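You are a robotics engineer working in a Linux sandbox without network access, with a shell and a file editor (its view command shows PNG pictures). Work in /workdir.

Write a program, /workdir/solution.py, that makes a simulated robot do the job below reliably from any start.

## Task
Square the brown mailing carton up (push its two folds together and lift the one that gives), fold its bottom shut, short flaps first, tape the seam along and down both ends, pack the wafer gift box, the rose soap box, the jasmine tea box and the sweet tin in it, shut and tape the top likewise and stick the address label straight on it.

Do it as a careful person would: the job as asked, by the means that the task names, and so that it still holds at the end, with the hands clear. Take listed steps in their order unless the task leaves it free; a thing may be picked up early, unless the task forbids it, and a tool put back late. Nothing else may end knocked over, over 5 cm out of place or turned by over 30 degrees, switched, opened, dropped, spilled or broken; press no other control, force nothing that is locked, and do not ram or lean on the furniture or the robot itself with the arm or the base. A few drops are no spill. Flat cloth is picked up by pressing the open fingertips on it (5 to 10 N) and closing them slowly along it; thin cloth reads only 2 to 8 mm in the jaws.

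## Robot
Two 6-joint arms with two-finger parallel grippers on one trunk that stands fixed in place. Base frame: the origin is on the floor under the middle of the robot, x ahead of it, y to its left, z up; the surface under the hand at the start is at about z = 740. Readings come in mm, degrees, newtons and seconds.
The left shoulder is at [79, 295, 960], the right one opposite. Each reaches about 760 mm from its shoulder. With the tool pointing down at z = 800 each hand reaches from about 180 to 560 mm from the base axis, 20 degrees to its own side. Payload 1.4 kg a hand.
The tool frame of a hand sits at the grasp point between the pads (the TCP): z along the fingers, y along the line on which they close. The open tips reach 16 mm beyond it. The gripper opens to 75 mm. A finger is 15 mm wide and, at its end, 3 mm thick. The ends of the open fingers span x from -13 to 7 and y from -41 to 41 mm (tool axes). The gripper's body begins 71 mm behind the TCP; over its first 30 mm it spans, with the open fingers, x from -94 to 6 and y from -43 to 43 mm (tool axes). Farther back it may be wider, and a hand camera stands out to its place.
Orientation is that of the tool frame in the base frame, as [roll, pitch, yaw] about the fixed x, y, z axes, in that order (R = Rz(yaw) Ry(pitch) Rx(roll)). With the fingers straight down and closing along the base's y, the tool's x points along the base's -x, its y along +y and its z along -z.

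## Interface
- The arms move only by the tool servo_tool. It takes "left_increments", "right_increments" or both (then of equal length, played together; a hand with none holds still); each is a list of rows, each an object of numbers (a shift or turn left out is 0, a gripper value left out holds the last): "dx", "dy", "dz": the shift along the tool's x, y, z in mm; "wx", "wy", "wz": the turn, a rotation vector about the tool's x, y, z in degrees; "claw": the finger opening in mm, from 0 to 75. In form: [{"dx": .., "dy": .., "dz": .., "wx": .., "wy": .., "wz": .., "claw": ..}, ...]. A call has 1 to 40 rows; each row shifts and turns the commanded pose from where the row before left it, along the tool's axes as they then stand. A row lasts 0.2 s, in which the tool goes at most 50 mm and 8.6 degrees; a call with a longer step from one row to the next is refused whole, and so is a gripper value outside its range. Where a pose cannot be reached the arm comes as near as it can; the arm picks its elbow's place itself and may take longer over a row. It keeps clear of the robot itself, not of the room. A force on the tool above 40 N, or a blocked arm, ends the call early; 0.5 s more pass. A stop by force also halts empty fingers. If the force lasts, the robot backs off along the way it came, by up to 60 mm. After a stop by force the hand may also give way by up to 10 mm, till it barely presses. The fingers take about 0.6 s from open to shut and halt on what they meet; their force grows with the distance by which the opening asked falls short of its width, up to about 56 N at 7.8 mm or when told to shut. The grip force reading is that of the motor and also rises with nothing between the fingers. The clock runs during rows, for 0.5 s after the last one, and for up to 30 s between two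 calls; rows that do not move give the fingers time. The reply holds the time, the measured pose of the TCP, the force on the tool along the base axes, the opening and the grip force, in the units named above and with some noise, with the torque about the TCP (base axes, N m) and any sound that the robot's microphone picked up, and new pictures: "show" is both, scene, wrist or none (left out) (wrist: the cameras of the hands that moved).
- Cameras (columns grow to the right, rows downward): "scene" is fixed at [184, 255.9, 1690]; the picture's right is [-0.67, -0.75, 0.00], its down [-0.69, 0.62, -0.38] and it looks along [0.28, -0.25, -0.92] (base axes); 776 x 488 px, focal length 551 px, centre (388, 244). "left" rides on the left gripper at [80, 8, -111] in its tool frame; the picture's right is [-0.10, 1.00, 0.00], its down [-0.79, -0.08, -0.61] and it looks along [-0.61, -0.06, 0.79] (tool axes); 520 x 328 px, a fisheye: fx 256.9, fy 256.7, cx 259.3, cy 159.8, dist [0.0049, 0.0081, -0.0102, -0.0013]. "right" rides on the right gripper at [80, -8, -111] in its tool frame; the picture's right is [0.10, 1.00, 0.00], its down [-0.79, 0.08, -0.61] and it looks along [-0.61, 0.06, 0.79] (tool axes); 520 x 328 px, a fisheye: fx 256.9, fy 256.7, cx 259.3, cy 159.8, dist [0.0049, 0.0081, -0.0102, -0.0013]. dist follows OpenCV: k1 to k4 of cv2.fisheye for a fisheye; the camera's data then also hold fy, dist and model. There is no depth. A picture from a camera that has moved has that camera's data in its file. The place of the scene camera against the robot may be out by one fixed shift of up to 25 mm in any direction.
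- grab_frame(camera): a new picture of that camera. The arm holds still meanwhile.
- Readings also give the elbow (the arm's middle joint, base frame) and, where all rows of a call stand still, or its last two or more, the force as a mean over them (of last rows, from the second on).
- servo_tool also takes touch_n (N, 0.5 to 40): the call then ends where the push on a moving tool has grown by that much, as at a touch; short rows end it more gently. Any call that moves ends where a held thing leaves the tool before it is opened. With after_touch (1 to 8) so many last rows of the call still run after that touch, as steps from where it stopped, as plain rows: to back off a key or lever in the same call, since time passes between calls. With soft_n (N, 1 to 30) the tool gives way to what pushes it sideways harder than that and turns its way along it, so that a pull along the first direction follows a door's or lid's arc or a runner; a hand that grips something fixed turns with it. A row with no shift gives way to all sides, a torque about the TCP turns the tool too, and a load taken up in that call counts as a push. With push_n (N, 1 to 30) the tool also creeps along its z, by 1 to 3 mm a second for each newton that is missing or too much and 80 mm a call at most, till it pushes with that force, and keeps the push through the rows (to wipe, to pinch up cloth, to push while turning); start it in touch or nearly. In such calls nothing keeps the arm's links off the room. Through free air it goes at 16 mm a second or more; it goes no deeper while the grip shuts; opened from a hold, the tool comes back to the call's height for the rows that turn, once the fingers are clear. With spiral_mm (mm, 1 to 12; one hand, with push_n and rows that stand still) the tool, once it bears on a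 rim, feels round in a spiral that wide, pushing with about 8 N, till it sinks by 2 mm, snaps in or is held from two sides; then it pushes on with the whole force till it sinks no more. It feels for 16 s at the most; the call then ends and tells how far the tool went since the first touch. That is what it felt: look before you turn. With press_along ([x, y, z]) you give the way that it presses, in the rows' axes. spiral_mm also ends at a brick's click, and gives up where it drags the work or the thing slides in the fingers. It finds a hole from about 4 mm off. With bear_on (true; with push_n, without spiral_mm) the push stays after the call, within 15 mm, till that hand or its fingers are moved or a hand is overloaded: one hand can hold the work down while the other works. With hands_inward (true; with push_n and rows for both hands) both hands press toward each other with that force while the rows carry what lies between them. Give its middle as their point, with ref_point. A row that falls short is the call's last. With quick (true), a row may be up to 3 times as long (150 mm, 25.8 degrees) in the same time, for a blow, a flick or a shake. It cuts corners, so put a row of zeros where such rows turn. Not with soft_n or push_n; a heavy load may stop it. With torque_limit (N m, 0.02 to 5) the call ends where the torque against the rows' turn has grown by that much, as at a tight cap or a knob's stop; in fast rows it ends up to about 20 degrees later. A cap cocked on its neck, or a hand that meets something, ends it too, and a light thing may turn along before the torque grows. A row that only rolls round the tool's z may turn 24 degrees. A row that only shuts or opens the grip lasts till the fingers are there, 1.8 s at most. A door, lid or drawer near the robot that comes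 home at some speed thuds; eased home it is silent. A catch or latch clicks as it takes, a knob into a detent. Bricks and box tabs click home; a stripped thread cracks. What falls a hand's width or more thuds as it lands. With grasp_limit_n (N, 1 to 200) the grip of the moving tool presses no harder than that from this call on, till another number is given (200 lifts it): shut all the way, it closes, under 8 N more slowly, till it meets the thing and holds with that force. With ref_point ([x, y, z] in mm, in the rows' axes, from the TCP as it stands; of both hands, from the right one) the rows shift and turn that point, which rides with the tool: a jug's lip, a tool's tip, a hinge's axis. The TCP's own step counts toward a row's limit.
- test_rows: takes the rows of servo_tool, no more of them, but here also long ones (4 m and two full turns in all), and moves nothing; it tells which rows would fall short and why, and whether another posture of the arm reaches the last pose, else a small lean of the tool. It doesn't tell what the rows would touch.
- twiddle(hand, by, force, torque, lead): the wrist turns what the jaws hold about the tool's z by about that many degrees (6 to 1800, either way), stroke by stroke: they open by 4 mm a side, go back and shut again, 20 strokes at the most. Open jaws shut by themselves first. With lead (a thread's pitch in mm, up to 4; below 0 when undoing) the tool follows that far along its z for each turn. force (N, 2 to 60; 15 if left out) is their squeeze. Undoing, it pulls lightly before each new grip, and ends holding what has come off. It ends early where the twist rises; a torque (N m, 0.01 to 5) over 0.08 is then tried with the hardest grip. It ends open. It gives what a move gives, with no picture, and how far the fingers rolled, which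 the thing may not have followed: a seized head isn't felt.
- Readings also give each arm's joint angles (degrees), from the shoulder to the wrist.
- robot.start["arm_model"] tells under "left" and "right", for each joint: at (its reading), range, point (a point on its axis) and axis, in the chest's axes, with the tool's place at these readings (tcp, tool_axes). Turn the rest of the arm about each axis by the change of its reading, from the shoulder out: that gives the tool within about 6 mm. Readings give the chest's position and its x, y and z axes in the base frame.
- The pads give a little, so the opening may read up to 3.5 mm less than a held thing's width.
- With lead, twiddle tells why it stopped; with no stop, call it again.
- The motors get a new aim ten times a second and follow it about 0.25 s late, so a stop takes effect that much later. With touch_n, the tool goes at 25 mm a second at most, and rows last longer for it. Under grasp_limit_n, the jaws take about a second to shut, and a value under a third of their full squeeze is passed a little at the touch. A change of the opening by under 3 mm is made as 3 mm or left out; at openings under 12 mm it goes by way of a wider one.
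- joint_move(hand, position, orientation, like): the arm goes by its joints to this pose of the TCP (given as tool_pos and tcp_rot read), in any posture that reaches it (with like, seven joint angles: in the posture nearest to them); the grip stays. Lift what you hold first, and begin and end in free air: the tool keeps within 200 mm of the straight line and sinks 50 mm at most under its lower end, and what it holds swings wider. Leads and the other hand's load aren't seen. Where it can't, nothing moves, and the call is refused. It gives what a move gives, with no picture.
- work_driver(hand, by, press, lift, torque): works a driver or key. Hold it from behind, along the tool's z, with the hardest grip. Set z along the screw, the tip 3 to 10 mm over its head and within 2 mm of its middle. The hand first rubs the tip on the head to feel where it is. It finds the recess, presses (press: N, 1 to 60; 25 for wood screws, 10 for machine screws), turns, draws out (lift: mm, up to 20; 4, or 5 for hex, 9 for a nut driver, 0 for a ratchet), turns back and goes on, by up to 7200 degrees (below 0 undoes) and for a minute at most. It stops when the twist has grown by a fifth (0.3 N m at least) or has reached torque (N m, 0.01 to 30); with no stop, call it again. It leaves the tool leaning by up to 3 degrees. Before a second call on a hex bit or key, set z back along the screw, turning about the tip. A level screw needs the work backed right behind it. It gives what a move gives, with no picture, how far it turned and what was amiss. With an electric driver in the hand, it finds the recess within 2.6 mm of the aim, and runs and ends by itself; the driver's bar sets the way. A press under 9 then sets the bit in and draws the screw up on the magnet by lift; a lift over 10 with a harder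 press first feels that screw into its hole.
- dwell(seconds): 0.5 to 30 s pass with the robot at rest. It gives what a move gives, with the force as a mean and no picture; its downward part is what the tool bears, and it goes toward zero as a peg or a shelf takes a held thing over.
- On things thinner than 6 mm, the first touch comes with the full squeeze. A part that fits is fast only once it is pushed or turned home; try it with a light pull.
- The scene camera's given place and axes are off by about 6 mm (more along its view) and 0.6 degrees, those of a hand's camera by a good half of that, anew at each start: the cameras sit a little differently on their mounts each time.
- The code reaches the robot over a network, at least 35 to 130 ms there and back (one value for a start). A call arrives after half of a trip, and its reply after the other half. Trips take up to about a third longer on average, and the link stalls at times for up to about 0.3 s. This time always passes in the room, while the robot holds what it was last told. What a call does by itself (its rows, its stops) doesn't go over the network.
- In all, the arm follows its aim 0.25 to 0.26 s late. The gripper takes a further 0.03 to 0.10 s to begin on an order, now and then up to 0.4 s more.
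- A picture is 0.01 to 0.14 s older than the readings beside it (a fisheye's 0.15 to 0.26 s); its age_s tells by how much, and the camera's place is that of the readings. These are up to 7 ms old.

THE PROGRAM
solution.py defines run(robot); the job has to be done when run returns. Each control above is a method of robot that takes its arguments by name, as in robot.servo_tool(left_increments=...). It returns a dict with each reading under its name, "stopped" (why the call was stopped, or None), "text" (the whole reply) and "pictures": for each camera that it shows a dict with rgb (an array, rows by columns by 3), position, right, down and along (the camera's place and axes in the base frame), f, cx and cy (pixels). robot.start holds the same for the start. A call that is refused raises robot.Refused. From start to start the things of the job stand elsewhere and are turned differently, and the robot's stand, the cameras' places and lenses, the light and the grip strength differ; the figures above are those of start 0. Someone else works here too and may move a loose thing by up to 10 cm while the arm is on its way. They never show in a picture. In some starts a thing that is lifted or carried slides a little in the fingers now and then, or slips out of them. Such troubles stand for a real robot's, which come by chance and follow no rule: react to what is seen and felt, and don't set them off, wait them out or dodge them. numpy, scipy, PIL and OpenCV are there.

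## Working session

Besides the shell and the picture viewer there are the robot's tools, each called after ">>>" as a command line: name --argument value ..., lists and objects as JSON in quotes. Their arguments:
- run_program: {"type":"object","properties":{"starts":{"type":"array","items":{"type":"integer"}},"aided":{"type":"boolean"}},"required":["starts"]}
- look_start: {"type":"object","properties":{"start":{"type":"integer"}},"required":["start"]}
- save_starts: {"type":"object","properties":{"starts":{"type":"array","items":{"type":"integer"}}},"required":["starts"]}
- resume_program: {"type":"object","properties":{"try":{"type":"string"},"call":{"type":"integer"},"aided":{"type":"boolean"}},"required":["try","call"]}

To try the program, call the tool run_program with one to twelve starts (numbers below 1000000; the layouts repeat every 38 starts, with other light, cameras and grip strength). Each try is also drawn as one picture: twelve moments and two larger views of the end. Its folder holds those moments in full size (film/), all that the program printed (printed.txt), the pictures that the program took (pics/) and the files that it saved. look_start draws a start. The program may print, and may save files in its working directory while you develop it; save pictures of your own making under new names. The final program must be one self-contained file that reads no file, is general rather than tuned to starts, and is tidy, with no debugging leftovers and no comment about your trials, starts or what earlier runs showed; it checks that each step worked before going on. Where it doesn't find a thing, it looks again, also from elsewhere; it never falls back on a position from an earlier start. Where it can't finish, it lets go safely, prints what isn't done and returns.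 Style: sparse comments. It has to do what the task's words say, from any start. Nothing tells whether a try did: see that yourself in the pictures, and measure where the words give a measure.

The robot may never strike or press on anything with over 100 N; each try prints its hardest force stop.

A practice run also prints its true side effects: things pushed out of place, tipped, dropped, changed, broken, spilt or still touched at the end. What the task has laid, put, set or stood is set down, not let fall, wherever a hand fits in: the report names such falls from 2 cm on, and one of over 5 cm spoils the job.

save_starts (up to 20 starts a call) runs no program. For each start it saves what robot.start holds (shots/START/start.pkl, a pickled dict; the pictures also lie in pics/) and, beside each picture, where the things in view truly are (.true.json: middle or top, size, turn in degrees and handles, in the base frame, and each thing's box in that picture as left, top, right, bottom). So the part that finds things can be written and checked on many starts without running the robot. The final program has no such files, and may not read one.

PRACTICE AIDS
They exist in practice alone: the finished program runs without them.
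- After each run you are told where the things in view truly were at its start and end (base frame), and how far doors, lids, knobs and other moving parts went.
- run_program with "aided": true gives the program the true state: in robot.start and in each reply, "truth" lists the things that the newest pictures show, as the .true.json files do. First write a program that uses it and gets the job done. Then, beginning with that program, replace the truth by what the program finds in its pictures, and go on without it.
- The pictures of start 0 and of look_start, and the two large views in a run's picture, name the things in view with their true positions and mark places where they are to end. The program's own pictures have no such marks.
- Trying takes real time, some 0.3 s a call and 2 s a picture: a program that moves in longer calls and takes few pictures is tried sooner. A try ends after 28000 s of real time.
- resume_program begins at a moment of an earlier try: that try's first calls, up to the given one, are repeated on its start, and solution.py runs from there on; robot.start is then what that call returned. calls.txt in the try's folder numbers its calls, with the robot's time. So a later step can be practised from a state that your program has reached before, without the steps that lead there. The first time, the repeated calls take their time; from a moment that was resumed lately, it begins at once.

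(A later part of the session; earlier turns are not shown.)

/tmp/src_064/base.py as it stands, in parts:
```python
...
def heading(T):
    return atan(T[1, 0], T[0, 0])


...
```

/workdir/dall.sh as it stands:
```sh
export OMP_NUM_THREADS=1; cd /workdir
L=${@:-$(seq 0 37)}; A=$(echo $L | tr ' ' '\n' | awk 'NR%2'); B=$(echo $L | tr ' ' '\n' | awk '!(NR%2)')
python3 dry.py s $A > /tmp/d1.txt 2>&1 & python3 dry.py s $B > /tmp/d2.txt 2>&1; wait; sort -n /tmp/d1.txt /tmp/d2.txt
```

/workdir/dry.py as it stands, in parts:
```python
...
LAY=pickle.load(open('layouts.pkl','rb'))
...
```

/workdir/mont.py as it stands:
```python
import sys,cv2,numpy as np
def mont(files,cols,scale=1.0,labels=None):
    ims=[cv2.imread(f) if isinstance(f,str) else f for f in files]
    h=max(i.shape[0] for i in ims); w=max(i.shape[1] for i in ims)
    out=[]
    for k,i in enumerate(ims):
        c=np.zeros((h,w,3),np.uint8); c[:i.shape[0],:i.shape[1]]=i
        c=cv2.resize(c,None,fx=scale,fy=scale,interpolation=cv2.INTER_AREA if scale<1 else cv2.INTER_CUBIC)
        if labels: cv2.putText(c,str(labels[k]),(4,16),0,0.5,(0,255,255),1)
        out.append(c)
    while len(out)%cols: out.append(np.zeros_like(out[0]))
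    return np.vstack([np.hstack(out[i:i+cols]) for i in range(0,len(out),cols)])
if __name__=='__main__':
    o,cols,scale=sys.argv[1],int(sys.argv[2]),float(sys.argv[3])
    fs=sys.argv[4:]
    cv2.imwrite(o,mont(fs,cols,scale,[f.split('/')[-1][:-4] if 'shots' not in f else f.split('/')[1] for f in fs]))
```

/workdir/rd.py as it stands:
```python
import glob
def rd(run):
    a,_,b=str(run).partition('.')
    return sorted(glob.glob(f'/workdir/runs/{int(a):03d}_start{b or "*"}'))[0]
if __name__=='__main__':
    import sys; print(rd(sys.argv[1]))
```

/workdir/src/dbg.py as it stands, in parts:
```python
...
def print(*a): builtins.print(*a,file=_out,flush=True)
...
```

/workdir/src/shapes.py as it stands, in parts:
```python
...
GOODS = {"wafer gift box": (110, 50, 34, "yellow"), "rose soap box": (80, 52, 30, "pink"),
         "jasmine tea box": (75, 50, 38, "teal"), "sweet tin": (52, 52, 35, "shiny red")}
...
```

```bash
cd /workdir && cat src/tape.py src/pack.py src/label.py
```

```text
# ---------------------------------------------------------------- taping

TAPING_GRIP = pose(HANDLE, down(180, -20))
PRESS, DRAG = 7.5, 1.0
TINT = 0.025


def gun_at(S, x, y, z, angle):
    """The gun upright over the seam with its roller's middle at x, y, z and its handle raised by angle."""
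    return S @ pose((x, y, z), rx(angle) @ vec((0, 0, -1), (-1, 0, 0), (0, 1, 0))) @ pose(-ROLLER)


class Taper(Folder):
    """Works the tape gun with the right hand, while the left one holds the carton."""

    misses = 0

    def gun_cost(self, T):
        """How badly the gun lies here for the grip that taping needs."""
        return worry(self.grip_ease("gun", RIGHT, raised(T @ TAPING_GRIP, 8)), 10) / 4 + worry(self.out_of_way("gun", T), 0)

    def return_gun(self):
        def cost(T):
            miss = inv(self.homes["gun"]) @ T
            return np.where((norm(miss[:, :3, 3]) < 20) & (miss[:, 0, 0] > cos(10)), 0, np.inf)

        if "gun" in self.homes:
            self.look_round()
            self.bring("gun", cost)
        return True

    def take_gun(self):
        for _ in range(4):
            if self.eyes.shapes["gun"].tipped is None and self.gun_cost(self.eyes.places["gun"]) < np.inf:
                if self.pick("gun", RIGHT, TAPING_GRIP):
                    return
        raise Trouble("the tape gun cannot be taken where it lies")

    def roller(self, y, z, angle=88, inward=0, downward=0):
        """Where the tape has not taken, the roller was beside the seam, so the aim goes to either side in turn."""
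        S, grip = self.eyes.places["carton"], self.arms.load[RIGHT]["grip"]
        T = gun_at(S, (5, 16, -6)[self.misses % 3], y, z, angle) @ grip
        return pressing(RIGHT, T, inward * S[:3, 1] - downward * UP, apply(inv(grip), ROLLER))

    def roller_at(self):
        return apply(inv(self.eyes.places["carton"]) @ self.arms.at(RIGHT) @ inv(self.arms.load[RIGHT]["grip"]), ROLLER)

    def roll(self, path, speed=50, **options):
        """Leads the gun along, and counts how often the tape is heard to run."""
        self.arms.go(RIGHT, path, speed=speed, **options)
        return (self.arms.reading.get("heard") or "").count("rip")

    def cut(self, y, top):
        self.roll([self.roller(y, top + 12, 95), self.roller(y - 60, top + 105, 105)], 150)
        if "snap" not in (self.arms.reading.get("heard") or ""):
            self.roll(self.roller(y - 120, top + 105, 105), 150)

    def tack(self, end):
        """A short strip holds the flaps shut, which frees the left hand."""
        arms, top = self.arms, RIM[end] + 14
        self.take_gun()
        for press in PRESS + vec(0.5, 1.5, 2.5):
            arms.travel(RIGHT, self.roller(-97, top + 45))
            runs = self.roll([self.roller(-97, top + 5), self.roller(-97, top, 88, 0, press)], rest=1)
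            runs += self.roll([self.roller(y, top, 88, DRAG, press) for y in (-80, -55, -30)])
            self.cut(-30, top)
            if runs >= 2:
                return arms.go(LEFT, shifted(arms.at(LEFT), 60 * UP + 40 * self.eyes.places["carton"][:3, 1]), speed=100)
            self.misses += 1
        raise Trouble("the tape did not take")

    def tape(self, end):
        """Runs a strip up the right end and along the seam, while the left hand braces the other end."""
        arms, S = self.arms, self.eyes.places["carton"]
        rim, top, wall = RIM[end], RIM[end] + 14, -OUT_L - 12

        def brace(lean, out=0, above=0):
            return S @ tips((0, OUT_L + out - 30 * cos(25), rim + BOARD + above - 30 * sin(25)), down(0, lean, -25))

        def both(*stages, **options):
            arms.move({RIGHT: [self.roller(y, z, 92, n) for y, z, n in stages],
                       LEFT: [pressing(LEFT, brace(lean), -9 * UP - 0.7 * n * S[:3, 1]) for y, z, n in stages]}, **options)

        if not arms.load[RIGHT]:
            self.take_gun()
        arms.travel(RIGHT, self.roller(wall - 35, rim - 20, 92))
        lean = choose((0, 12, 24), lambda l: arms.ease(LEFT, [brace(l), brace(l, 14, 50)], ("carton",), 60), "brace the carton")
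        arms.travel(LEFT, brace(lean, 14, 50), claw=60)
        arms.move({LEFT: [brace(lean, 14, 5), pressing(LEFT, brace(lean, 8), -5 * UP)],
                   RIGHT: self.roller(wall - 20, rim - 68, 92)}, speed=70)
        both((wall - 4, rim - 68, 0), (wall, rim - 68, 5.5), speed=60, rest=1)
        both(*[(wall, z, 5.5) for z in (rim - 48, rim - 28, rim - 6)], speed=40)
        edge = self.roller_at()[1] + 4
        both((edge - 8, rim + 2, 3), (edge - 4, top + 12, DRAG), (edge + 6, top + 12, DRAG), speed=60, rest=1)
        self.roll([self.roller(edge + 6, top, 88, DRAG, n) for n in (0, PRESS)], 80)
        pic('scene')
        if self.roller_at()[2] < top - 12:
            raise Trouble("the roller did not get over the edge")
        along = self.roll([self.roller(y, top, 88, DRAG, PRESS) for y in (-70, -35, -10)])
        arms.go(LEFT, [brace(lean, 8), brace(lean, 20, 50)], speed=100)
        self.park(LEFT)
        along += self.roll([self.roller(y, top, 88, DRAG, PRESS) for y in (25, 60, edge + 200)])
        self.cut(edge + 200, top)
        print('runs', along)
        self.misses = 0 if along > 2 else self.misses + 1
        self.put(RIGHT, arms.load[RIGHT]["taken"])

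    def taped(self, end):
        """Whether tape shows all down the right end, along the seam and down the left end. It is redder than the card."""
        def redness(view, track, xs):
            px = view.project(apply(self.eyes.places["carton"], vec(*track)[:, None] + np.outer(xs, (1, 0, 0))))
            seen = sample(view.clear, px)
            rgb = (sample(view.rgb, px) * seen[..., None]).sum(1) + 1e-6
            return np.where(seen.mean(1) > 0.2, np.log(rgb[:, 0] / rgb[:, 1]), np.nan)

        walls, seam = dict.fromkeys(HANDS, np.nan), np.nan
        for h in HANDS:
            track = [(0, SIDE[h] * OUT_L, RIM[end] - d) for d in (44, 33, 22, 11)] + [(0, y, RIM[end] + BOARD) for y in range(-99, 100, 18)]
            for place in (PARKED, *BESIDE):
                self.park(h, place=place)
                view = self.eyes.view(h)
                excess = redness(view, track, range(-14, 15, 2)) - redness(view, track, np.r_[-56:-33:3, 35:57:3])
                print('   tape', h, np.int_(np.nan_to_num(100 * excess, nan=-99)))
                walls[h], seam = np.fmax(walls[h], excess[:4]), np.fmax(seam, excess[4:])
                if np.all(walls[h] > TINT) or np.all(walls[h][1:] < TINT):
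                    break
        return np.all(walls[RIGHT] > TINT), np.all(seam > 2 * TINT), np.all(walls[LEFT] > TINT)

    def seal(self, end):
        """Does what comes next toward shutting and taping the upper end."""
        flaps = self.flaps(end)
        if min(flaps[1::2]) < 50 and max(flaps[::2]) < 25:
            return self.fold_short(end)
        shut = min(flaps[::2]) > 75
        right, seam, left = self.taped(end) if shut else (False,) * 3
        if right and seam and left:
            return True
        self.look_round()
        self.turn(WORK_YAW + 180 * (right and not left))
        if self.bring("gun", self.gun_cost):
            self.turn(WORK_YAW)
        if not shut:
            self.fold_long(end)
            self.tack(end)
        self.tape(end)


# ---------------------------------------------------------------- packing

# Side (left, right), and how far along the seam the good and the fingers are from the carton's middle.
SLOTS = {"wafer gift box": (1, 50, 43), "rose soap box": (-1, 64, 48),
         "jasmine tea box": (1, 58, 46), "sweet tin": (-1, 48, 48)}


class Packer(Taper):
    """Puts the goods into the open carton with the right hand, whose wrist only fits in along the far wall."""

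    def packing_grip(self, name, yaw):
        """The hand only fits into the carton with its camera's side raised."""
        _, middle, fingers = SLOTS[name]
        return pose(R=rz(yaw)) @ tips((middle - fingers, 0, GOODS[name][2] - 15), down(0, -fingers / 2.05))

    def packing_eases(self, name, T):
        return self.grip_ease(name, RIGHT, T[..., None, :, :] @ self.packing_grip(name, LIES[name][0].turns))

    def good_cost(self, name, T):
        """How badly a good lies here for being taken straight into the carton."""
        return worry(self.packing_eases(name, T).max(-1))

    def way_in(self, name):
        """From above the carton's middle, where the flaps leave most room, down to the good's place."""
        def path(tilt):
            side, y, _ = SLOTS[name]
            x, y, z, roll = vec((tilt, y - 20, 205, tilt), (tilt, y - 17, 150, 0.7 * tilt), (5, y - 10, 100, 4),
                                (24, y - 5, 72, 17), (36, y, 54, 20), (36, y, 17, 22)).T
            return self.eyes.places["carton"] @ pose(np.c_[x, side * y, z], ry(-roll)) @ self.packing_grip(name, -90 * side)

        return choose(map(path, (8, 14, 20)), lambda way: self.arms.ease(RIGHT, way, ("carton",)), "reach into the carton")

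    def inside(self, name):
        """Whether a patch of the good's colour shows in the carton, from afar or else from above either end."""
        points = apply(self.eyes.places["carton"], np.mgrid[-70:71:5, -100:101:5, 35:36].T[0])
        for slot in (None, *list(SLOTS)[:2]):
            if slot:
                self.arms.travel(RIGHT, self.way_in(slot)[0], claw=75, rest=1)
            shown = self.eyes.view(RIGHT if slot else "scene").evidence(GOODS[name][3], points)
            print('   inside', name, slot, ndimage.uniform_filter(shown, 5, mode="constant").max())
            if ndimage.uniform_filter(shown, 5, mode="constant").max() > 0.65:
                return True
        self.park(RIGHT)
        return False

    def pack(self, name):
        arms = self.arms
        self.look_round()
        if name not in self.eyes.places:
            self.carton()
            if self.inside(name):
                return True
            self.look(name)
        self.bring(name, lambda T: self.good_cost(name, T))
        self.turn(heading(self.packing_spot()))
        path, eases = self.way_in(name), self.packing_eases(name, self.eyes.places[name])
        if eases.max() < -4 or not self.pick(name, RIGHT, self.packing_grip(name, LIES[name][0].turns[eases.argmax()])):
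            return False
        arms.travel(RIGHT, path[0])
        with suppress(Trouble):
            arms.go(RIGHT, path[1:-1], speed=90)
            arms.go(RIGHT, path[-1], speed=60, rest=1)
        print('   at', (inv(self.eyes.places["carton"]) @ arms.at(RIGHT))[:3, 3], 'for', (inv(self.eyes.places["carton"]) @ path[-1])[:3, 3])
        pic('scene', RIGHT)
        height = arms.at(RIGHT)[2, 3]
        if height < path[-1, 2, 3] + 48:
            arms.load[RIGHT] = None
            arms.grip(RIGHT, GOODS[name][1] + 7)
        arms.go(RIGHT, [T for T in path[:0:-1] if T[2, 3] > height + 5] + [path[0]], speed=120)
        if arms.load[RIGHT]:
            raise Trouble("the %s does not go in" % name)


# ---------------------------------------------------------------- labelling
# A label's frame lies in its middle, with x along it and away from the end that is gripped.

LABEL_ON_FEEDER = pose((-26, 0, 75.5))
TAB = 38.0
LABEL = slab((-57.5, -38.5, -1), (57.5, 38.5, 0), "white", **TOP_ONLY)
LABEL_BEYOND_TAB = slab((-TAB / 2, -38.5, -1), (57.5, 38.5, 0), "white", only=(0, 1, 2), **TOP_ONLY)


def label_grip(tilt, slant, bend=None, opening=0):
    """The fingers at the label's free end, which the lower one has bent up that far."""
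    bend = tilt if bend is None else bend
    edge = vec(-TAB / 2 - TAB * cos(bend), 0, TAB * sin(bend))
    return pose(edge, ry(tilt - 90)) @ tips((opening / 2, 0, -19), down(90, slant))


class Labeller(Packer):
    """Takes the label from its feeder with the left hand, and sticks it on along the seam."""

    label_pressed = False

    def label_place(self):
        return self.eyes.places["carton"] @ pose((-22, 0, RIM["top"] + BOARD), rz(-90))

    def laying(self, slant):
        """The hand's way while the label settles from its far end on."""
        return [self.label_place() @ pose((50 * (1 - cos(a)), 0, 2 * TAB * sin(a) + z)) @ label_grip(45, slant)
                for a, z in ((52, 45), (52, 5), (35, 0), (18, 0), (0, -2))]

    def label_near(self, L):
        """By how much the label lies off this place in x, y and angle, or None if it does not lie there."""
        views = [self.eyes.view(camera) for camera in ("scene", *HANDS)]
        off, count, share = fit(views, [LABEL], lambda x: (L @ pose((x[0], x[1], 1), rz(x[2])))[None], (0, 0, 0), (25, 25, 15))
        print('   label', off, count, share)
        return off if count > 15 and share > 0.55 else None

    def label_hold(self, slant):
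        """The slant and the shift at which the label is seen to sit in the fingers, or None."""
        def place(x):
            return (self.arms.at(LEFT) @ inv(label_grip(x[1], x[0]) @ pose(x[2:])))[None]

        views = [self.eyes.view(camera) for camera in ("scene", RIGHT)]
        x, count, share = fit(views, [LABEL_BEYOND_TAB], place, (slant, -10, 0, 0, 0), (20, 12, 8, 3, 8))
        print('   label held', x, count, share)
        return (x[0], x[2:] * (1, 0, 0.5)) if count > 15 and share > 0.65 else None

    def take_label(self):
        arms = self.arms

        def way(L, tilt, slant):
            wide = min(1.1 * tilt, 75)
            under = label_grip(tilt, slant, 0, wide)
            return L @ np.array([shifted(under, (-25, 0, 50)), shifted(under, (-22, 0, 2)), under,
                                 shifted(label_grip(tilt, slant), (15, 0, 90))])

        def plan(L):
            return choose(product((45, 55, 65), (0, 15, -15, 30, -30)), lambda o: min(
                arms.ease(LEFT, way(L, *o), ("feeder",), 60), arms.ease(LEFT, self.laying(o[1]), ("carton",), 0)), "take the label", 4)

        L = self.look("feeder") @ LABEL_ON_FEEDER
        if self.label_near(L) is None:
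            raise Trouble("the label is not on its feeder")
        for _ in range(4):
            arms.travel(LEFT, way(L, *plan(L))[0], claw=75, rest=1)
            L = self.look("feeder", ("scene", LEFT)) @ LABEL_ON_FEEDER
            tilt, slant = plan(L)
            above, before, under, lifted = way(L, tilt, slant)
            if near(above, arms.aim[LEFT], 25, 20):
                break
        wide = min(1.1 * tilt, 75)
        arms.go(LEFT, above, claw=wide)
        arms.settle(LEFT, before)
        lag = (arms.aim[LEFT] - before)[:3, 3] / 2
        arms.go(LEFT, shifted(under, lag), speed=50)
        pic(LEFT)
        for share in (0.35, 0.75):
            arms.go(LEFT, shifted(L @ label_grip(tilt, slant, tilt * share, wide * (1 - share)), lag), claw=wide * (1 - share))
        arms.go(LEFT, shifted(L @ label_grip(tilt, slant), lag), claw=0, rest=4, grasp_limit_n=7)
        arms.grip(LEFT, 0, grasp_limit_n=200)
        arms.go(LEFT, lifted, speed=50)
        balls = vec(*product((-20, 20), (-5,), (35, 65, 95), (22,)))
        arms.load[LEFT] = dict(name="label", balls=balls, weight=0, middle=(0, 0, 0), width=0, slant=slant)

    def dab(self, x, y=0, force=6):
        T = self.label_place() @ tips((x, y, 0), down(90, 8, 22))
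        return [raised(T, 14), pressing(RIGHT, T, -force * UP)]

    def lay_label(self):
        """The glue holds on to the finger too, so the right hand keeps the label down while the left one lets go."""
        arms, L, load = self.arms, self.label_place(), self.arms.load[LEFT]
        arms.travel(LEFT, self.laying(load["slant"])[0], rest=3)
        hold = self.label_hold(load["slant"])
        if hold is None:
            self.park(LEFT)
            if self.label_near(self.eyes.places["feeder"] @ LABEL_ON_FEEDER) is not None:
                arms.load[LEFT] = None
                raise Trouble("the label did not come off its feeder")
        slant, shift = hold or (load["slant"], (0, 0, 0))
        path = self.laying(slant) @ pose(shift)
        arms.travel(LEFT, path[0])
        arms.go(LEFT, path[1:], speed=50, rest=1)
        arms.load[LEFT] = None
        arms.travel(RIGHT, raised(self.dab(22)[0], 25), claw=0)
        arms.go(RIGHT, self.dab(22, 0, 10), speed=60, rest=1)
        arms.grip(LEFT, 14)
        arms.go(LEFT, [shifted(path[-1], L[:3, :3] @ vec(x, 0, z)) for x, z in ((-25, -6), (-70, 0))], speed=40)
        arms.go(LEFT, raised(arms.aim[LEFT], 50))
        arms.go(RIGHT, self.dab(22)[0], speed=80)

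    def press_label(self, off=(0, 0)):
        spots = [(47, 0), (9, 0), (-9, 0), (-28, 0), (-46, 0), *product((-42, 0, 42), (-25, 25))]
        self.arms.travel(RIGHT, raised(self.dab(*spots[0])[0], 10), claw=0)
        for spot in spots:
            above, pressed = self.dab(*np.add(spot, off[:2]))
            self.arms.go(RIGHT, [above, pressed, pressed, pressed, pressed, above], speed=80)
        self.arms.go(RIGHT, raised(above, 40))
        self.label_pressed = True

    def label(self):
        self.turn(WORK_YAW)
        off = None if self.arms.load[LEFT] else self.label_near(self.label_place())
        if off is None:
            if not self.arms.load[LEFT]:
                self.take_label()
            self.lay_label()
            self.press_label()
        elif not self.label_pressed:
            self.press_label(off)
        elif abs(off[2]) > 6:
            raise Trouble("the label is askew")
        else:
            return True
```

```bash
cd /workdir && cat src/cam.py && cat dev.py | head -80 && cat cb.py xb.py ed.py tr.sh s.sh
```

```text
# ---------------------------------------------------------------- pictures

# Hue and its tolerance in degrees, range of saturation, range of brightness.
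COLOURS = {"card": (31, 11, 0.27, 0.85, 0.1, 2), "tape": (33, 15, 0.22, 2, 0.12, 2),
           "table": (112, 36, 0.1, 0.5, 0.12, 2), "red": (6, 12, 0.28, 2, 0.15, 2),
           "yellow": (55, 11, 0.45, 2, 0.15, 2), "pink": (-20, 30, 0.09, 0.5, 0.2, 2),
           "teal": (170, 22, 0.14, 2, 0.1, 2), "white": (0, 999, -1, 0.14, 0.66, 2),
           "paper": (32, 24, 0.04, 0.2, 0.64, 2), "grey": (0, 999, -1, 0.17, -1, 0.5),
           "dark": (0, 999, -1, 2, -1, 0.33), "black": (0, 999, -1, 2, -1, 0.25),
           "shiny red": (9, 15, 0.27, 2, 0.15, 2)}
GLOSSY = ("yellow", "pink", "teal")


class View:
    """A picture with its camera; T takes camera axes (right, down, along) to the base frame."""

    def __init__(self, pic, gain=1.0):
        self.rgb = np.float32(pic["rgb"] * (gain / 255))
        u, _, vt = np.linalg.svd(np.column_stack([pic["right"], pic["down"], pic["along"]]))
        self.T = self.given = pose(pic["position"], u @ vt)
        self.f = vec(pic["f"], pic.get("fy", pic["f"]))
        self.c = vec(pic["cx"], pic["cy"])
        self.k = np.array(pic["dist"], float) if pic.get("model") == "fisheye" else None
        self.h, self.w = self.rgb.shape[:2]
        self.hsv = cv2.cvtColor(cv2.GaussianBlur(self.rgb, (0, 0), 0.7), cv2.COLOR_RGB2HSV)
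        self.clear = np.ones((self.h, self.w), np.float32)
        if self.k is not None:
            self.clear[norm(np.indices((self.w, self.h)).T - self.c) > 272] = 0
        self.maps = {}

    def bent(self, t):
        k, t2 = self.k, t * t
        return t * (1 + t2 * (k[0] + t2 * (k[1] + t2 * (k[2] + t2 * k[3]))))

    def pixels(self, c):
        if self.k is None:
            return c[..., :2] / np.maximum(c[..., 2:], 1e-3) * self.f + self.c
        r = np.maximum(np.hypot(c[..., 0], c[..., 1]), 1e-9)
        t = np.arctan2(r, c[..., 2])
        d = self.bent(np.minimum(t, 1.3)) + np.maximum(t - 1.3, 0)
        return c[..., :2] * (d / r)[..., None] * self.f + self.c

    def project(self, p):
        return self.pixels(apply(inv(self.T), p))

    def rays(self, px):
        n = (np.asarray(px, float) - self.c) / self.f
        if self.k is None:
            return unit(np.concatenate([n, np.ones(n.shape[:-1] + (1,))], -1))
        grid = np.linspace(0, 1.35, 400)
        t = np.interp(norm(n), self.bent(grid), grid)[..., None]
        return np.concatenate([unit(n) * np.sin(t), np.cos(t)], -1)

    def likeness(self, colour):
        """Glare on a glossy thing counts for its colour where the two hang together, and elsewhere not against it."""
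        if colour not in self.maps:
            hue, spread, s_low, s_high, v_low, v_high = COLOURS[colour]
            h, s, v = np.moveaxis(self.hsv, -1, 0)
            paled = np.maximum(v / 0.6 * (colour in GLOSSY), 1)
            inside = [(spread - np.abs(wrap(h - hue))) / 6, (s * paled - s_low) / 0.06, (s_high - s) / 0.06,
                      (v - v_low) / 0.06, (v_high - v) / 0.06]
            like = np.clip(np.min(inside, 0) + 0.5, 0, 1)
            if colour in GLOSSY:
                glare = (v > 0.62) & ((s < 0.17 * v * v) | (inside[0] > 0) & (s < s_low + 0.03))
                patches = ndimage.label(glare | (like > 0.5))[0].ravel()
                tinted = np.bincount(patches, like.ravel() > 0.7) > 0.12 * np.bincount(patches)
                like = np.maximum(like, glare * np.where(tinted[patches].reshape(v.shape), 1, 0.34 * (v > 0.8)))
            self.maps[colour] = np.float32(like)
        return self.maps[colour]

    def hide(self, points):
        hull = cv2.convexHull(np.int32(np.clip(self.project(points), -3000, 3000)))
        cv2.fillConvexPoly(self.clear, hull, 0)

    def hide_part(self, part):
        rays = self.rays(np.indices((self.w // 4, self.h // 4)).T * 4 + 1.5) @ self.T[:3, :3].T
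        self.clear *= cv2.resize(np.float32(np.isinf(part.hit(self.T[:3, 3], rays))), (self.w, self.h))

    def hide_balls(self, middles, radii):
        for p, r in zip(apply(inv(self.T), middles), radii):
            if p[2] > 0.3 * norm(p):
                at = np.clip(self.pixels(p), -3000, 3000)
                cv2.circle(self.clear, (int(at[0]), int(at[1])), int(self.f[0] * (r + 5) / max(p[2], r)), 0, -1)

    def evidence(self, colour, points):
        """From 1 where the points show the colour to -0.5 where they do not; 0 where they are hidden."""
        px = self.project(points)
        return (1.5 * sample(self.likeness(colour), px) - 0.5) * sample(self.clear, px)


def sample(image, px):
    flat = np.float32(np.clip(px, -9, 3000)).reshape(-1, 2)
    padded = np.resize(flat, (len(flat) // 512 + 1, 512, 2))
    values = cv2.remap(image, padded, None, cv2.INTER_LINEAR).reshape((-1,) + image.shape[2:])
    return values[:len(flat)].reshape(px.shape[:-1] + image.shape[2:])


class Prism:
    """A convex part of a thing: an outline in its own x-y plane, drawn out along z."""

    def __init__(self, outline, low, high, colour, rings=(0, 1), uprights=True, only=None):
        outline, n = np.array(outline, float), len(outline)
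        ring = [np.c_[outline, np.full(n, z)] for z in (low, high)]
        sides = unit(np.cross(np.roll(ring[0], -1, 0) - ring[0], UP))
        self.colour, self.corners = colour, np.vstack(ring)
        self.normals = np.vstack([sides, -UP, UP])
        self.offsets = np.r_[(sides * ring[0]).sum(1), -low, high]
        edges = [(ring[k][i], ring[k][(i + 1) % n], (i, n + k)) for k in rings for i in only or range(n)]
        edges += [(ring[0][i], ring[1][i], ((i - 1) % n, i)) for i in range(n * uprights)]
        points = [(a + (b - a) * (i + 0.5) / count, unit(b - a), faces) for a, b, faces in edges
                  for count in [int(norm(b - a) / 8 + 0.3)] for i in range(count)]
        self.points, self.tangents, self.faces = (np.array([p[k] for p in points]) for k in range(3))

    def hit(self, origin, rays):
        """How far the rays, in the part's own axes, go before they enter it."""
        rate, room = rays @ self.normals.T, self.offsets - self.normals @ origin
        t = room / np.where(np.abs(rate) < 1e-9, 1e-9, rate)
        enter, leave = np.where(rate < 0, t, 0).max(-1), np.where(rate >= 0, t, 1e9).min(-1)
        return np.where(enter < leave, enter, np.inf)


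def slab(low, high, colour, **edges):
    (a, b, c), (x, y, z) = low, high
    return Prism([(a, b), (x, b), (x, y), (a, y)], c, z, colour, **edges)


def drum(middle, radius, low, high, colour, **edges):
    turn = np.linspace(0, 360, int(radius * 0.6) + 3, endpoint=False)
    return Prism(np.c_[cos(turn), sin(turn)] * radius + middle[:2], low, high, colour, **edges)


def visible_edges(view, parts, poses, others=()):
    """Points on the edges that the view shows: part, point and tangent in its axes, ray, way out, on the outline."""
    to_camera, found = inv(view.T) @ poses, []
    for i, (part, T) in enumerate(zip(parts, to_camera)):
        if len(part.points):
            front = (part.normals @ inv(T)[:3, 3] > part.offsets)[part.faces].sum(1)
            sharp = part.normals[part.faces].prod(1).sum(1) < 0.5
            k = (front == 1) | (front == 2) & sharp
            p = apply(T, part.points[k])
            out = unit(np.cross(part.tangents[k] @ T[:3, :3].T, p))
            out *= np.where(out @ apply(T, part.corners.mean(0)) > 0, -1, 1)[:, None]
            found.append((np.full(k.sum(), i), part.points[k], part.tangents[k], p, out, front[k] == 1))
    index, points, tangents, p, out, outline = map(np.concatenate, zip(*found))
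    beside, keep = unit(unit(p) + out * 1.5 / view.f[0]), p[:, 2] > 0.3 * norm(p)
    colours = np.array([part.colour for part in parts])[index]
    for i, (part, T) in enumerate([*zip(parts, poses), *others]):
        C = inv(T) @ view.T
        depth = np.where(index == i, np.inf, part.hit(C[:3, 3], beside @ C[:3, :3].T))
        keep &= depth > norm(p) + 8
        outline &= np.isinf(depth) | (colours != part.colour)
    return [a[keep] for a in (index, points, tangents, unit(p), out, outline, colours)]


def find_edges(view, parts, poses, reach, others=()):
    """Looks for the model's edges within reach pixels: by colour from afar, by contrast from near."""
    index, points, tangents, rays, out, outline, colours = visible_edges(view, parts, poses, others)
    step = 0.5 if reach < 4 else 1.0
    s = np.arange(-reach - 3, reach + 3.01, step)
    px = view.pixels(rays[:, None] + out[:, None] * s[:, None] / view.f[0])
    like = np.zeros(px.shape[:2])
    for colour in set(colours):
        like[colours == colour] = sample(view.likeness(colour), px[colours == colour])
    k = int(3 / step)
    clear = ndimage.minimum_filter1d(sample(view.clear, px), 2 * k + 1)[:, k:-k] > 0.9
    s, rows = s[k:-k], np.arange(len(px))
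    if reach < 4:
        rgb = sum(sample(view.rgb, view.pixels(rays[:, None] + (out[:, None] * np.r_[s[0] - 1, s[0] - 0.5, s, s[-1] + 0.5, s[-1] + 1][:, None]
                                                                + np.cross(rays, out)[:, None] * a) / view.f[0])) for a in (-1.5, 0, 1.5)) / 3
        change = rgb[:, 4:] - rgb[:, :-4]
        strength = norm(change - 0.6 * change.mean(-1, keepdims=True)) / (rgb.mean((1, 2))[:, None] + 0.1) * 8
        score = strength * clear * (like[:, 1:1 - 2 * k] > 0.3) * (1 - 0.5 * (s / reach) ** 2)
    else:
        smooth = ndimage.uniform_filter1d(like, 3)
        strength = smooth[:, 1:-5] - smooth[:, 5:-1]
        score = strength * clear * outline[:, None] * (1 - 0.35 * np.abs(s / reach))
    peak = np.clip(score.argmax(1), 1, len(s) - 2)
    peak = np.clip(peak - 1 + np.stack([strength[rows, peak + d] for d in (-1, 0, 1)]).argmax(0), 1, len(s) - 2)
    a, b, c = (strength[rows, peak + d] for d in (-1, 0, 1))
    offset = s[peak] + step * np.clip((a - c) / np.minimum(2 * (a - 2 * b + c), -1e-6), -1, 1)
    good = (score.max(1) > 0.45) & (b >= np.maximum(a, c))
    seen = unit(rays + out * offset[:, None] / view.f[0])
    expected = int((clear[:, len(s) // 2] & (outline | good)).sum())
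    return (index[good], points[good], tangents[good], seen[good] * view.f[0]), expected


def edge_errors(edges, to_camera):
    index, points, tangents, seen = edges
    T = to_camera[index]
    p = np.einsum("nij,nj->ni", T[:, :3, :3], points) + T[:, :3, 3]
    return (unit(np.cross(np.einsum("nij,nj->ni", T[:, :3, :3], tangents), p)) * seen).sum(1)


def softened(errors, scale):
    return np.sign(errors) * np.sqrt(np.log1p((errors / scale) ** 2))


def fit(views, parts, place, start, leeway, reaches=(14, 8, 5, 3, 2), cameras=None, others=()):
    """Varies the numbers that place the parts, and perhaps the cameras, till the edges lie on those in the pictures.
    Gives the numbers, the count of edge points that agree, and their share of those that should show."""
    start, leeway = vec(*start), vec(*leeway)
    u = np.zeros(len(start))
    cameras = cameras or (lambda x: [v.T for v in views])

    def errors(u):
        x = start + u * leeway
        poses = place(x)
        return np.concatenate([edge_errors(e, inv(T) @ poses) for e, T in zip(edges, cameras(x))])

    for reach in reaches:
        poses = place(start + u * leeway)
        edges, expected = zip(*[find_edges(v, parts, poses, reach, others) for v in views])
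        u = least_squares(lambda u: np.r_[softened(errors(u), 0.2 + reach / 4), 2 * u], u, max_nfev=4).x
        for v, T in zip(views, cameras(start + u * leeway)):
            v.T = T
    agree = int((np.abs(errors(u)) < max(1.3, reaches[-1] / 2)).sum())
    fit.last = edges, errors(u)
    return start + u * leeway, agree, agree / max(sum(expected), 1)
import pickle,json,glob,os,sys
from mont import mont
from rd import rd
for _f in open('/workdir/order.txt').read().split():
    exec(compile(open(f'/workdir/src/{_f}.py').read(),f'src/{_f}.py','exec'))
np.set_printoptions(precision=1,suppress=True,linewidth=170)
def box_edges(c,size,yaw):
    P=np.array([[x,y,z] for x in(-1,1) for y in(-1,1) for z in(-1,1)])*np.array(size)/2
    P=P@rz(yaw).T+c
    return [(P[i],P[j]) for i in range(8) for j in range(i) if bin(i^j).count('1')==1]
def draw(v,edges,scale=2,img=None,col=(255,0,255),T=None):
    if img is None: img=cv2.resize(v.rgb[...,::-1],None,fx=scale,fy=scale,interpolation=cv2.INTER_CUBIC)
    for a,b in edges:
        p=(v.project(np.linspace(a,b,12),T)+0.5)*scale-0.5
        cv2.polylines(img,[np.round(np.clip(p,-1e4,1e4)*16).astype(np.int32)],False,col,1,cv2.LINE_AA,4)
    return img
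def truth0(s):
    T={}
    for c in ['scene','left','right']:
        for t in json.load(open(f'/workdir/shots/{s%38}/pics/000_{c}.true.json'))['things']: T[t['name']]=t
    return T
def load(run):
    return pickle.load(open(rd(run)+'/log.pkl','rb'))
def rectify(v,F,x0,x1,y0,y1,k=3,grid=20):
    xs=np.arange(x0,x1,1/k); ys=np.arange(y1,y0,-1/k)
    X,Y=np.meshgrid(xs,ys); p=v.project(apply(F,np.stack([X,Y,0*X],-1))).astype(np.float32)
    im=cv2.remap(np.uint8(np.clip(v.rgb[...,::-1]*255,0,255)),p[...,0],p[...,1],cv2.INTER_CUBIC)
    if grid:
        for x in range(int(np.ceil(x0/grid))*grid,x1,grid):
            for y in range(int(np.ceil(y0/grid))*grid,y1,grid): cv2.circle(im,(int((x-x0)*k),int((y1-y)*k)),1,(255,255,0),-1)
            cv2.putText(im,str(x),(int((x-x0)*k)-8,10),0,.35,(255,255,0))
        for y in range(int(np.ceil(y0/grid))*grid,y1,grid): cv2.putText(im,str(y),(0,int((y1-y)*k)+4),0,.35,(255,255,0))
    return im
def overlay(v,parts,poses,edges=None,scale=2,others=()):
    im=np.uint8(np.clip(v.rgb[...,::-1]*255*(0.75+0.25*v.clear[...,None])+(1-v.clear[...,None])*vec(40,0,0),0,255))
    im=cv2.resize(im,None,fx=scale,fy=scale,interpolation=cv2.INTER_CUBIC)
    E=visible_edges(v,parts,poses,others)
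    for p,o in zip(v.pixels(E[3]),E[5]): cv2.circle(im,tuple(np.int32(((p+.5)*scale-.5)*16)),20,(255,0,255) if o else (255,255,0),-1,cv2.LINE_AA,4)
    if edges is not None:
        for p in v.pixels(edges[3]): cv2.circle(im,tuple(np.int32(((p+.5)*scale-.5)*16)),14,(0,255,0),-1,cv2.LINE_AA,4)
    return im
LAY=pickle.load(open('/workdir/layouts.pkl','rb'))
def bare(s=None):
    class F: start=pickle.load(open('/workdir/shots/0/start.pkl','rb'))
    a=Arms(F,Room())
    if s is not None: a.room.solids.update({n:SHAPES[n].blocks(T) for n,T in LAY[s].items() if n not in('table','flat carton')})
    return a
def job_at(run,k):
    """Job with the state at call k, and that moment's views."""
    L=load(run); n=max(i for i in range(k+1) if L[i] and 'left_tool_pos' in L[i]); r=dict(L[n]); r['pictures']=dict(r.get('pictures') or {})
    for x in L[n+1:]:
        if 'left_tool_pos' in x: break
        r['pictures'].update(x['pictures'])
    class R: start=r
    j=Job(R); st=L[k]['state']
    for n,o in dict(job=j,arms=j.arms,room=j.room,eyes=j.eyes).items(): o.__dict__.update(st.get(n,{}))
    j.eyes.shapes.update({n:LIES[n][i] for n,i in st.get('lies',{}).items()})
    if st.get('shape'):
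        (a,kw),an=st['shape']; j.eyes.shapes['carton']=carton_shape(*a,**kw); j.eyes.shapes['carton'].angles=an
    return j,{c:j.eyes.view(c) for c in r['pictures']}
def gaps(j,h,n=4):
    b=j.arms.balls(h); G=[(float(g.min()),name,int(g.argmin())) for name,S in j.room.solids.items() for g in [np.min([block_gap(x,b[0])-b[1] for x in S],0)]]
    return [(round(g),name,i) for g,name,i in sorted(G)[:n]], np.int_(solve(h,j.arms.at(h))[0])
def true_carton(L,k,S):
    for i in sorted(range(len(L)),key=lambda i:abs(i-k-.4)):
        for t in (L[i] or {}).get('truth') or []:
            if L[i].get('pictures') and t['name'].endswith('carton inside'):
                return placed(*t['top'][:2],heading(S)+wrap(t['yaw']+90-heading(S),180))
def fingers(run,calls,hands=HANDS,z0=0):
    L=load(run); j=job_at(run,calls[0])[0]
    for k in calls:
        if 'left_tool_pos' not in L[k]: continue
        S=L[k]['state']['eyes']['places']['carton']; C=true_carton(L,k,S)
        for h in hands:
            T=inv(C)@j.arms.at(h,L[k]); o=L[k][h+'_opening']/2+2
            print(k,h[0],'tips',apply(T,(-2,o,16))-UP*z0,apply(T,(-2,-o,16))-UP*z0,'y',np.int_(100*T[:3,1]),'z',np.int_(100*T[:3,2]),'carton off',(inv(S)@C)[:2,3])
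def surveyed(run):
    L=load(run); j,V=job_at(run,5); return j,[V['scene']]+[j.eyes.view(h,r) for r in L[1:5] for h in HANDS]
def tipsof(run,ks,end):
    L=load(run); j=job_at(run,ks[0])[0]; S=j.eyes.places['carton']
import re
src=''.join(open(f'src/{f}.py').read() for f in open('order.txt').read().split())
src=''.join(l for l in src.splitlines(True) if not re.match(r"\s*(print\('|pic\(|fit\.last)",l))
compile(src,'solution.py','exec')
open('solution.py','w').write(src); print(len(src.splitlines()),'lines')
import sys,pickle,glob,base64,os
src=''.join(open(f'src/{f}.py').read() for f in open('order.txt').read().split()+['dbg','x'])
if len(sys.argv)>1:
    d=__import__('rd').rd(sys.argv[1]); n=int(sys.argv[2])
    L=pickle.load(open(d+'/log.pkl','rb'))
    rd=[r for r in L[:n+1] if r and 'left_tool_pos' in r][-1]
    truth={t['name'].replace('brown mailing carton','c'):t for r in L[:n+1] if r and r.get('pictures') for t in r.get('truth') or []}
    st=dict(n=n,state=L[n]['state'],truth=truth,reading={k:v for k,v in rd.items() if k not in('pictures','state','truth')})
    src=src.replace('STATE=None','STATE=%r'%base64.b64encode(pickle.dumps(st)).decode()); print('resume',d,'t',rd['t'])
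compile(src,'solution.py','exec')
open('solution.py','w').write(src)
def sub(f,a,b):
    f='/workdir/src/'+f+'.py'; s=open(f).read(); assert s.count(a)==1,(f,a,s.count(a)); open(f,'w').write(s.replace(a,b))
def swap(f,name,new):
    """replace the def/class called name"""
    import re
    f='/workdir/src/'+f+'.py'; L=open(f).read().split('\n')
    I=[i for i,l in enumerate(L) if re.match(r' {0,4}(def|class) %s\b'%name,l)]; assert len(I)==1,(name,I); i=I[0]
    ind=len(L[i])-len(L[i].lstrip()); k=i+1
    while k<len(L) and (not L[k].strip() or len(L[k])-len(L[k].lstrip())>ind): k+=1
    while not L[k-1].strip(): k-=1
    L[i:k]=new.strip('\n').split('\n') if new else []; open(f,'w').write('\n'.join(L))
for d in runs/$1_start*; do echo "## $d: $(grep -c '^=== .* done' $d/out.txt) steps, $(grep '^=== end' $d/out.txt)"; grep -E "TROUBLE|Error|Traceback" $d/out.txt | cut -c1-${2:-170}; done
# s.sh RUN.START from to [width]
sh /workdir/o.sh $1 ${4:-150} | awk -v a=$2 -v b=$3 '/^#[0-9]/{n=substr($1,2)+0} n>=a&&n<=b' | sed 's/ \(rose\|wafer\|jasmine\|sweet\) [a-z]* *\[[^;]*;\?//g'
```

```bash
cd /workdir && export OMP_NUM_THREADS=1 && python3 xb.py && time FAST=1 sh dall.sh
```

```text
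0 spot [410. -50.] steps 16 |
1 spot [410. -50.] steps 16 |
2 spot [410. -50.] steps 13 |   take the label -4.5 (65 -30) (15 |  ease left -4: spare 11 at 1 [ 37 -3 163 18 128 -48]; robot -9 at [1 6 | === TROUBLE in label: no room or reach to take the label [take_label/p |
3 spot [ 380. -110.] steps 1 |   slide the carton -6.3 (80 0 25)  |  ease right -6: spare -6 at 2 [-27 -6 180 -19 80 17]; robot -55 at [ 3 | === TROUBLE in make_room: no room or reach to slide the carton [slide_ |
4 spot [410. -50.] steps 16 |
5 spot [410. -50.] steps 16 |
6 spot [410. -50.] steps 7 | === TROUBLE in pack: the wafer gift box cannot be brought to its place |
7 spot [410. -60.] steps 16 |  shift rose soap box left drag cost 7.3 [740 75] 64 -> [625 105] 59 z  |
8 spot [410. -50.] steps 16 |
9 spot [410. -50.] steps 16 |
10 spot [410. -50.] steps 16 |  shift rose soap box right drag cost 8.1 [645 -67] 85 -> [590 -70] 90  |
11 spot [410. -50.] steps 16 |
12 spot [440. -70.] steps 16 |   turn the carton 1.5 (0.184974658 |  shift jasmine tea box right drag cost 7.1 [675 2] -38 -> [660 -70] -3 |
13 spot [410. -50.] steps 16 |  shift rose soap box right drag cost 5.4 [567 -90] 81 -> [ 555 -175] 7 |   take the label 0.2 (65 -30) (15, |
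14 spot [410. -50.] steps 16 |   take the label 1.0 (65 15) (15,  |
15 spot [430. -50.] steps 8 | === TROUBLE in pack: the rose soap box cannot be brought to its place  |
16 spot [410. -50.] steps 16 |  shift rose soap box left drag cost 7.7 [600 -61] 13 -> [660 35] 14 z  |   take the label -0.2 (65 -30) (15 |  ease left -0: spare 15 at 1 [ 35 0 159 20 128 -45]; robot -0 at [1 6] |
17 spot [430. -50.] steps 16 |
18 spot [440. -50.] steps 2 |   get at the folds -5.0 {'left': ( |  ease left -4: spare 49 at 1 [-20 51 84 38 104 -21]; feeder -9 at [ 0  | === TROUBLE in square_up: no room or reach to get at the folds [choose |
19 spot [410. -50.] steps 16 |
20 spot [ 340. -160.] steps 4 |   fold the short flaps -8.8 20 (6, |  ease left -9: spare -9 at 0 [-70 38 46 95 50 -91]; carton's inside -5 | === TROUBLE in seal: no room or reach to fold the short flaps [fold_sh |
21 spot [410. -50.] steps 16 |
22 spot [410. -50.] steps 13 |   take the label -5.2 (65 15) (15, |  ease left -5: spare 2 at 0 [ -17 -44 158 49 66 -113]; robot -10 at [1 | === TROUBLE in label: no room or reach to take the label [take_label/p |
23 spot [410. -50.] steps 16 |
24 spot [410. -50.] steps 16 |   get at the folds 0.6 {'left': (0 |   take the label -2.2 (65 -30) (15 |  ease left -2: spare 15 at 1 [ 40 1 159 21 128 -43]; robot -4 at [1 6] |
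25 spot [410. -70.] steps 16 |
26 spot [410. -50.] steps 16 |   get at the folds 1.6 {'left': (- |
27 spot [410. -50.] steps 16 |
28 spot [410. -50.] steps 16 |
29 spot [410. -50.] steps 16 |
30 spot [410. -50.] steps 16 |
31 spot [410. -50.] steps 16 |
32 spot [410. -50.] steps 16 |
33 spot [420. -70.] steps 7 |   get at the folds -3.5 {'left': ( |  ease left -3: spare 53 at 2 [-26 46 102 12 123 -31]; feeder -6 at [ 0 |  shift wafer gift box left cost inf [750 189] 110 -> [ 275 -490] 75 z  | === TROUBLE in pack: no room or reach to move the wafer gift box [brin |
34 spot [410. -50.] steps 13 |   take the label -8.3 (55 -15) (15 |  ease left -8: spare -8 at 2 [ 7 -58 182 18 95 -102]; robot -38 at [1  | === TROUBLE in label: no room or reach to take the label [take_label/p |
35 spot [410. -50.] steps 16 |
36 spot [410. -50.] steps 16 |
37 spot [410. -60.] steps 13 |   take the label -9.7 (45 -15) (15 |  ease left -10: spare -10 at 2 [ 57 -59 183 36 133 -41]; robot -101 at | === TROUBLE in label: no room or reach to take the label [take_label/p |
real	7m20.385s
user	13m37.934s
sys	0m16.657s
```

```bash
cd /workdir && export OMP_NUM_THREADS=1 && (FAST=1 python3 dry.py 6 > /tmp/a6.txt 2>&1 &  FAST=1 python3 dry.py 15 > /tmp/a15.txt 2>&1; wait); grep -n "shift \|TROUBLE" /tmp/a6.txt | head -14; grep -n "shift \|TROUBLE" /tmp/a15.txt | head -14; python3 - <<'E'
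from dev import *
for s in range(38):
    L=LAY[s]
    f=lambda n:('%4d %4d %4d'%(*L[n][:2,3],heading(L[n]))) if n in L else '      --      '
    print('%2d'%s,' | '.join(f(n) for n in ('flat carton','feeder','gun',*GOODS,'leaflet')))
E
```

```text
2:   shift gun right  cost 0.6 [ 514 -357] 20 -> [ 555 -385] 14 z [ 0.2  0.  -1. ]
14:   shift gun right  cost 0.1 [ 555 -385] 14 -> [ 450 -315] 59 z [ 0.2  0.  -1. ]
36:   shift wafer gift box left drag cost 3.4 [629 241] 99 -> [625 210] 105 z [-0.8 -0.2 -0.6]
37:   shift wafer gift box left drag cost 3.4 [625 210] 99 -> [625 210] 105 z [-0.6 -0.2 -0.8]
38:   shift wafer gift box left drag cost 3.4 [625 210] 99 -> [625 210] 105 z [-0.6 -0.2 -0.8]
39:   shift wafer gift box left drag cost 3.4 [625 210] 99 -> [625 210] 105 z [-0.6 -0.2 -0.8]
40:   shift wafer gift box left drag cost 3.4 [625 210] 99 -> [625 210] 105 z [-0.6 -0.2 -0.8]
41:   shift wafer gift box left drag cost 3.4 [625 210] 99 -> [625 210] 105 z [-0.6 -0.2 -0.8]
42:   shift wafer gift box left drag cost 3.4 [625 210] 99 -> [625 210] 105 z [-0.6 -0.2 -0.8]
43:   shift wafer gift box left drag cost 3.4 [625 210] 99 -> [625 210] 105 z [-0.6 -0.2 -0.8]
44:   shift wafer gift box left drag cost 3.4 [625 210] 99 -> [625 210] 105 z [-0.6 -0.2 -0.8]
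45:=== TROUBLE in pack: the wafer gift box cannot be brought to its place [bring] at call 218
2:   shift gun right  cost 0.7 [ 636 -282] 6 -> [ 660 -315] 14 z [ 0.4  0.  -0.9]
14:   shift gun right  cost 0.2 [ 660 -315] 14 -> [ 590 -315] 59 z [ 0.4  0.  -0.9]
36:   shift wafer gift box left  cost 0.7 [673 319] -169 -> [ 415 -280] 119 z [-0.8  0.  -0.6]
44:   shift rose soap box left drag cost 3.9 [696  52] 82 -> [625   0] 75 z [-0.4 -0.7 -0.6]
45:   shift rose soap box left drag cost 3.6 [625   0] 82 -> [625   0] 75 z [-0.7 -0.4 -0.6]
46:   shift rose soap box left drag cost 3.6 [625   0] 82 -> [625   0] 75 z [-0.7 -0.4 -0.6]
47:   shift rose soap box left drag cost 3.6 [625   0] 82 -> [625   0] 75 z [-0.7 -0.4 -0.6]
48:   shift rose soap box left drag cost 3.6 [625   0] 82 -> [625   0] 75 z [-0.7 -0.4 -0.6]
49:   shift rose soap box left drag cost 3.6 [625   0] 82 -> [625   0] 75 z [-0.7 -0.4 -0.6]
50:   shift rose soap box left drag cost 3.6 [625   0] 82 -> [625   0] 75 z [-0.7 -0.4 -0.6]
51:   shift rose soap box left drag cost 3.6 [625   0] 82 -> [625   0] 75 z [-0.7 -0.4 -0.6]
52:   shift rose soap box left drag cost 3.6 [625   0] 82 -> [625   0] 75 z [-0.7 -0.4 -0.6]
53:=== TROUBLE in pack: the rose soap box cannot be brought to its place [bring] at call 243
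 0  385    1  -17 |  402  352    4 |  500 -383   11 |  612  263  159 |  601  -78 -165 |  581  135   31 |  616   22   54 |  789  -26    0
 1  381  -28  -21 |  378  193  -14 |  367 -546   -6 |  701   30  104 |  573 -183   32 |  590  -70 -159 |  511 -354  105 |  730 -321  -14
 2  361   17    3 |  305  269    3 |  402 -397   13 |  474  210  -13 |  538  -20  -85 |  597   94   45 |  561 -122 -114 |       --      
 3  300 -161  -47 |  312  125  -29 |   71 -527  -21 |  483   93  -33 |  651 -125 -125 |  475  -54   59 |  542 -131  173 |  569 -411  -26
 4  450   82   -9 |  361  327   19 |  600 -273   28 |  492  330  -74 |  676  389 -162 |  601  262  -59 |  631  -37   40 |       --      
 5  435  128    9 |  351  373    9 |  514 -275   19 |  289  255 -162 |  657  -80   24 |  636  124 -113 |  696   37 -152 |  849  115    9
 6  457   30   -9 |  433  266   -6 |  514 -357   20 |  629  241   99 |  648  -42  106 |  652   75   -7 |  621 -165 -126 |  827   -3   -4
 7  394  -46   -8 |  398  178  -29 |  395 -455   -5 |  737  199 -147 |  740   75   64 |  661    4  -11 |  584 -119 -170 |  753 -323   -9
 8  347   65  -12 |  398  275    8 |  347 -395  -12 |  562  222   35 |  528 -236 -178 |  536   -5 -138 |  594 -145   17 |  749 -158   -9
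 9  393 -177  -14 |  447  182   14 |  367 -520   -2 |  592   66   59 |  573 -224  109 |  608 -101 -169 |  551 -351  140 |       --      
10  425  -12   -3 |  394  263  -38 |  467 -380   -6 |  601  211 -128 |  645  -67   85 |  635   29 -165 |  622 -186  152 |       --      
11  389   81   26 |  373  286    8 |  472 -353   17 |  513  354   68 |  645   24 -119 |  642  232   45 |  660 -108  121 |  836   50    0
12  492 -141  -22 |  511  133  -27 |  521 -511  -12 |  704  218 -153 |  712 -156 -164 |  675    2  -38 |  678 -277   11 |  865 -295   -9
13  367  -60  -19 |  328  253   11 |  385 -443   11 |  586  162 -172 |  567  -90   81 |  594   47   83 |  542 -308   81 |  764 -188   -1
14  435    5  -13 |  317  365   18 |  588 -256    6 |  444  327  -89 |  619   59   72 |  620  340  113 |  690  -77 -126 |       --      
15  502  136    2 |  416  363   31 |  636 -282    6 |  673  319 -169 |  696   52   82 |  728  166  -26 |  636 -153   18 |       --      
16  399  -41    6 |  310  262   -2 |  490 -425    9 |  482  168  -56 |  600  -61   13 |  589  115   99 |  617 -152  -59 |  802  -63    2
17  468   84   -6 |  489  321   21 |  638 -330   10 |  664  377   11 |  687  110  113 |  692  289   36 |  735 -140 -115 |       --      
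18  451  -42    2 |  468  239  -10 |  537 -476    2 |  659  250 -124 |  683 -125   46 |  709   78  -91 |  655 -288  108 |  913 -121   -1
19  372  -19   12 |  414  236    8 |  517 -447   13 |  557  242 -109 |  641  -75   91 |  625   68 -172 |  599 -232   71 |       --      
20  344 -204  -28 |  435   63  -63 |  209 -505  -23 |  519  -77 -130 |  691 -105 -166 |  529 -284 -142 |  565 -192 -130 |  588 -506  -31
21  424  -84  -14 |  445  184  -40 |  399 -432  -12 |  717  167  140 |  582   66  -78 |  706  -41  -23 |  567 -321 -175 |  787 -331  -14
22  379   46    7 |  304  294    7 |  440 -357   16 |  538  355  114 |  593   25  -87 |  552  198  -14 |  600 -132   80 |       --      
23  433  -19  -21 |  411  185  -18 |  411 -486  -16 |  543  246   68 |  632   39  -44 |  609 -133   93 |  549 -298  152 |  760 -258  -20
24  431  -58   10 |  309  282    2 |  407 -396   11 |  622  361  139 |  607   -6  -51 |  347  155  176 |  642 -119  -24 |  792   22    0
25  431 -119  -33 |  466  145    2 |  274 -524  -17 |  598   23  -14 |  592 -191   45 |  683  -58   56 |  504 -378 -121 |  719 -362  -31
26  360  -71    7 |  435  191  -24 |  405 -392    6 |  621  178  175 |  608   27   64 |  553  -94   23 |  562 -182  -16 |  757 -134   -9
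27  393 -111    3 |  368  263   -8 |  457 -464   11 |  608  229   62 |  608 -177  175 |  591  -55  -50 |  630 -274  178 |  800  -97   -1
28  421  -26   22 |  436  210  -29 |  443 -484    0 |  622  267 -132 |  683  138  150 |  668  -55  -39 |  642 -299 -174 |  834 -200   -9
29  459  -43   -5 |  440  212   -4 |  434 -455    5 |  689  221  -36 |  647  -58  -37 |  654  109  -11 |  629 -300   24 |  849 -159   -5
30  406 -104  -43 |  362  222    6 |  416 -414    4 |  546  292   41 |  596  -92  -92 |  591  151   49 |  556 -269   33 |  770 -112  -11
31  399   68  -16 |  330  349    3 |  513 -307   16 |  450  381  105 |  589  109  166 |  638  371 -160 |  616  -54  107 |       --      
32  395   62    0 |  379  294    4 |  431 -402   -4 |  616  277  -63 |  606   22 -172 |  590 -148   50 |  579 -304 -100 |  787    7   -5
33  503  -37  -10 |  502  221  -10 |  449 -446    0 |  750  189  110 |  678 -165   23 |  728  -65 -146 |  681 -258   57 |       --      
34  349   60    0 |  301  285   23 |  507 -339   -9 |  521  312  -89 |  611  -18  -41 |  679  271   24 |  568 -200  -70 |       --      
35  427   -3   -4 |  403  254   -4 |  411 -414    6 |  528  251   78 |  658  -63  145 |  656   37  -59 |  623 -199   97 |  820 -110   -4
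36  403  -43    0 |  348  214    5 |  441 -410    3 |  541  242  -94 |  638   15  160 |  642  120  136 |  616 -143  -77 |       --      
37  347   36    8 |  268  282    8 |  416 -368   17 |  563   56   -9 |  596  -41  -91 |  523  253  118 |  610 -156   28 |       --      
```

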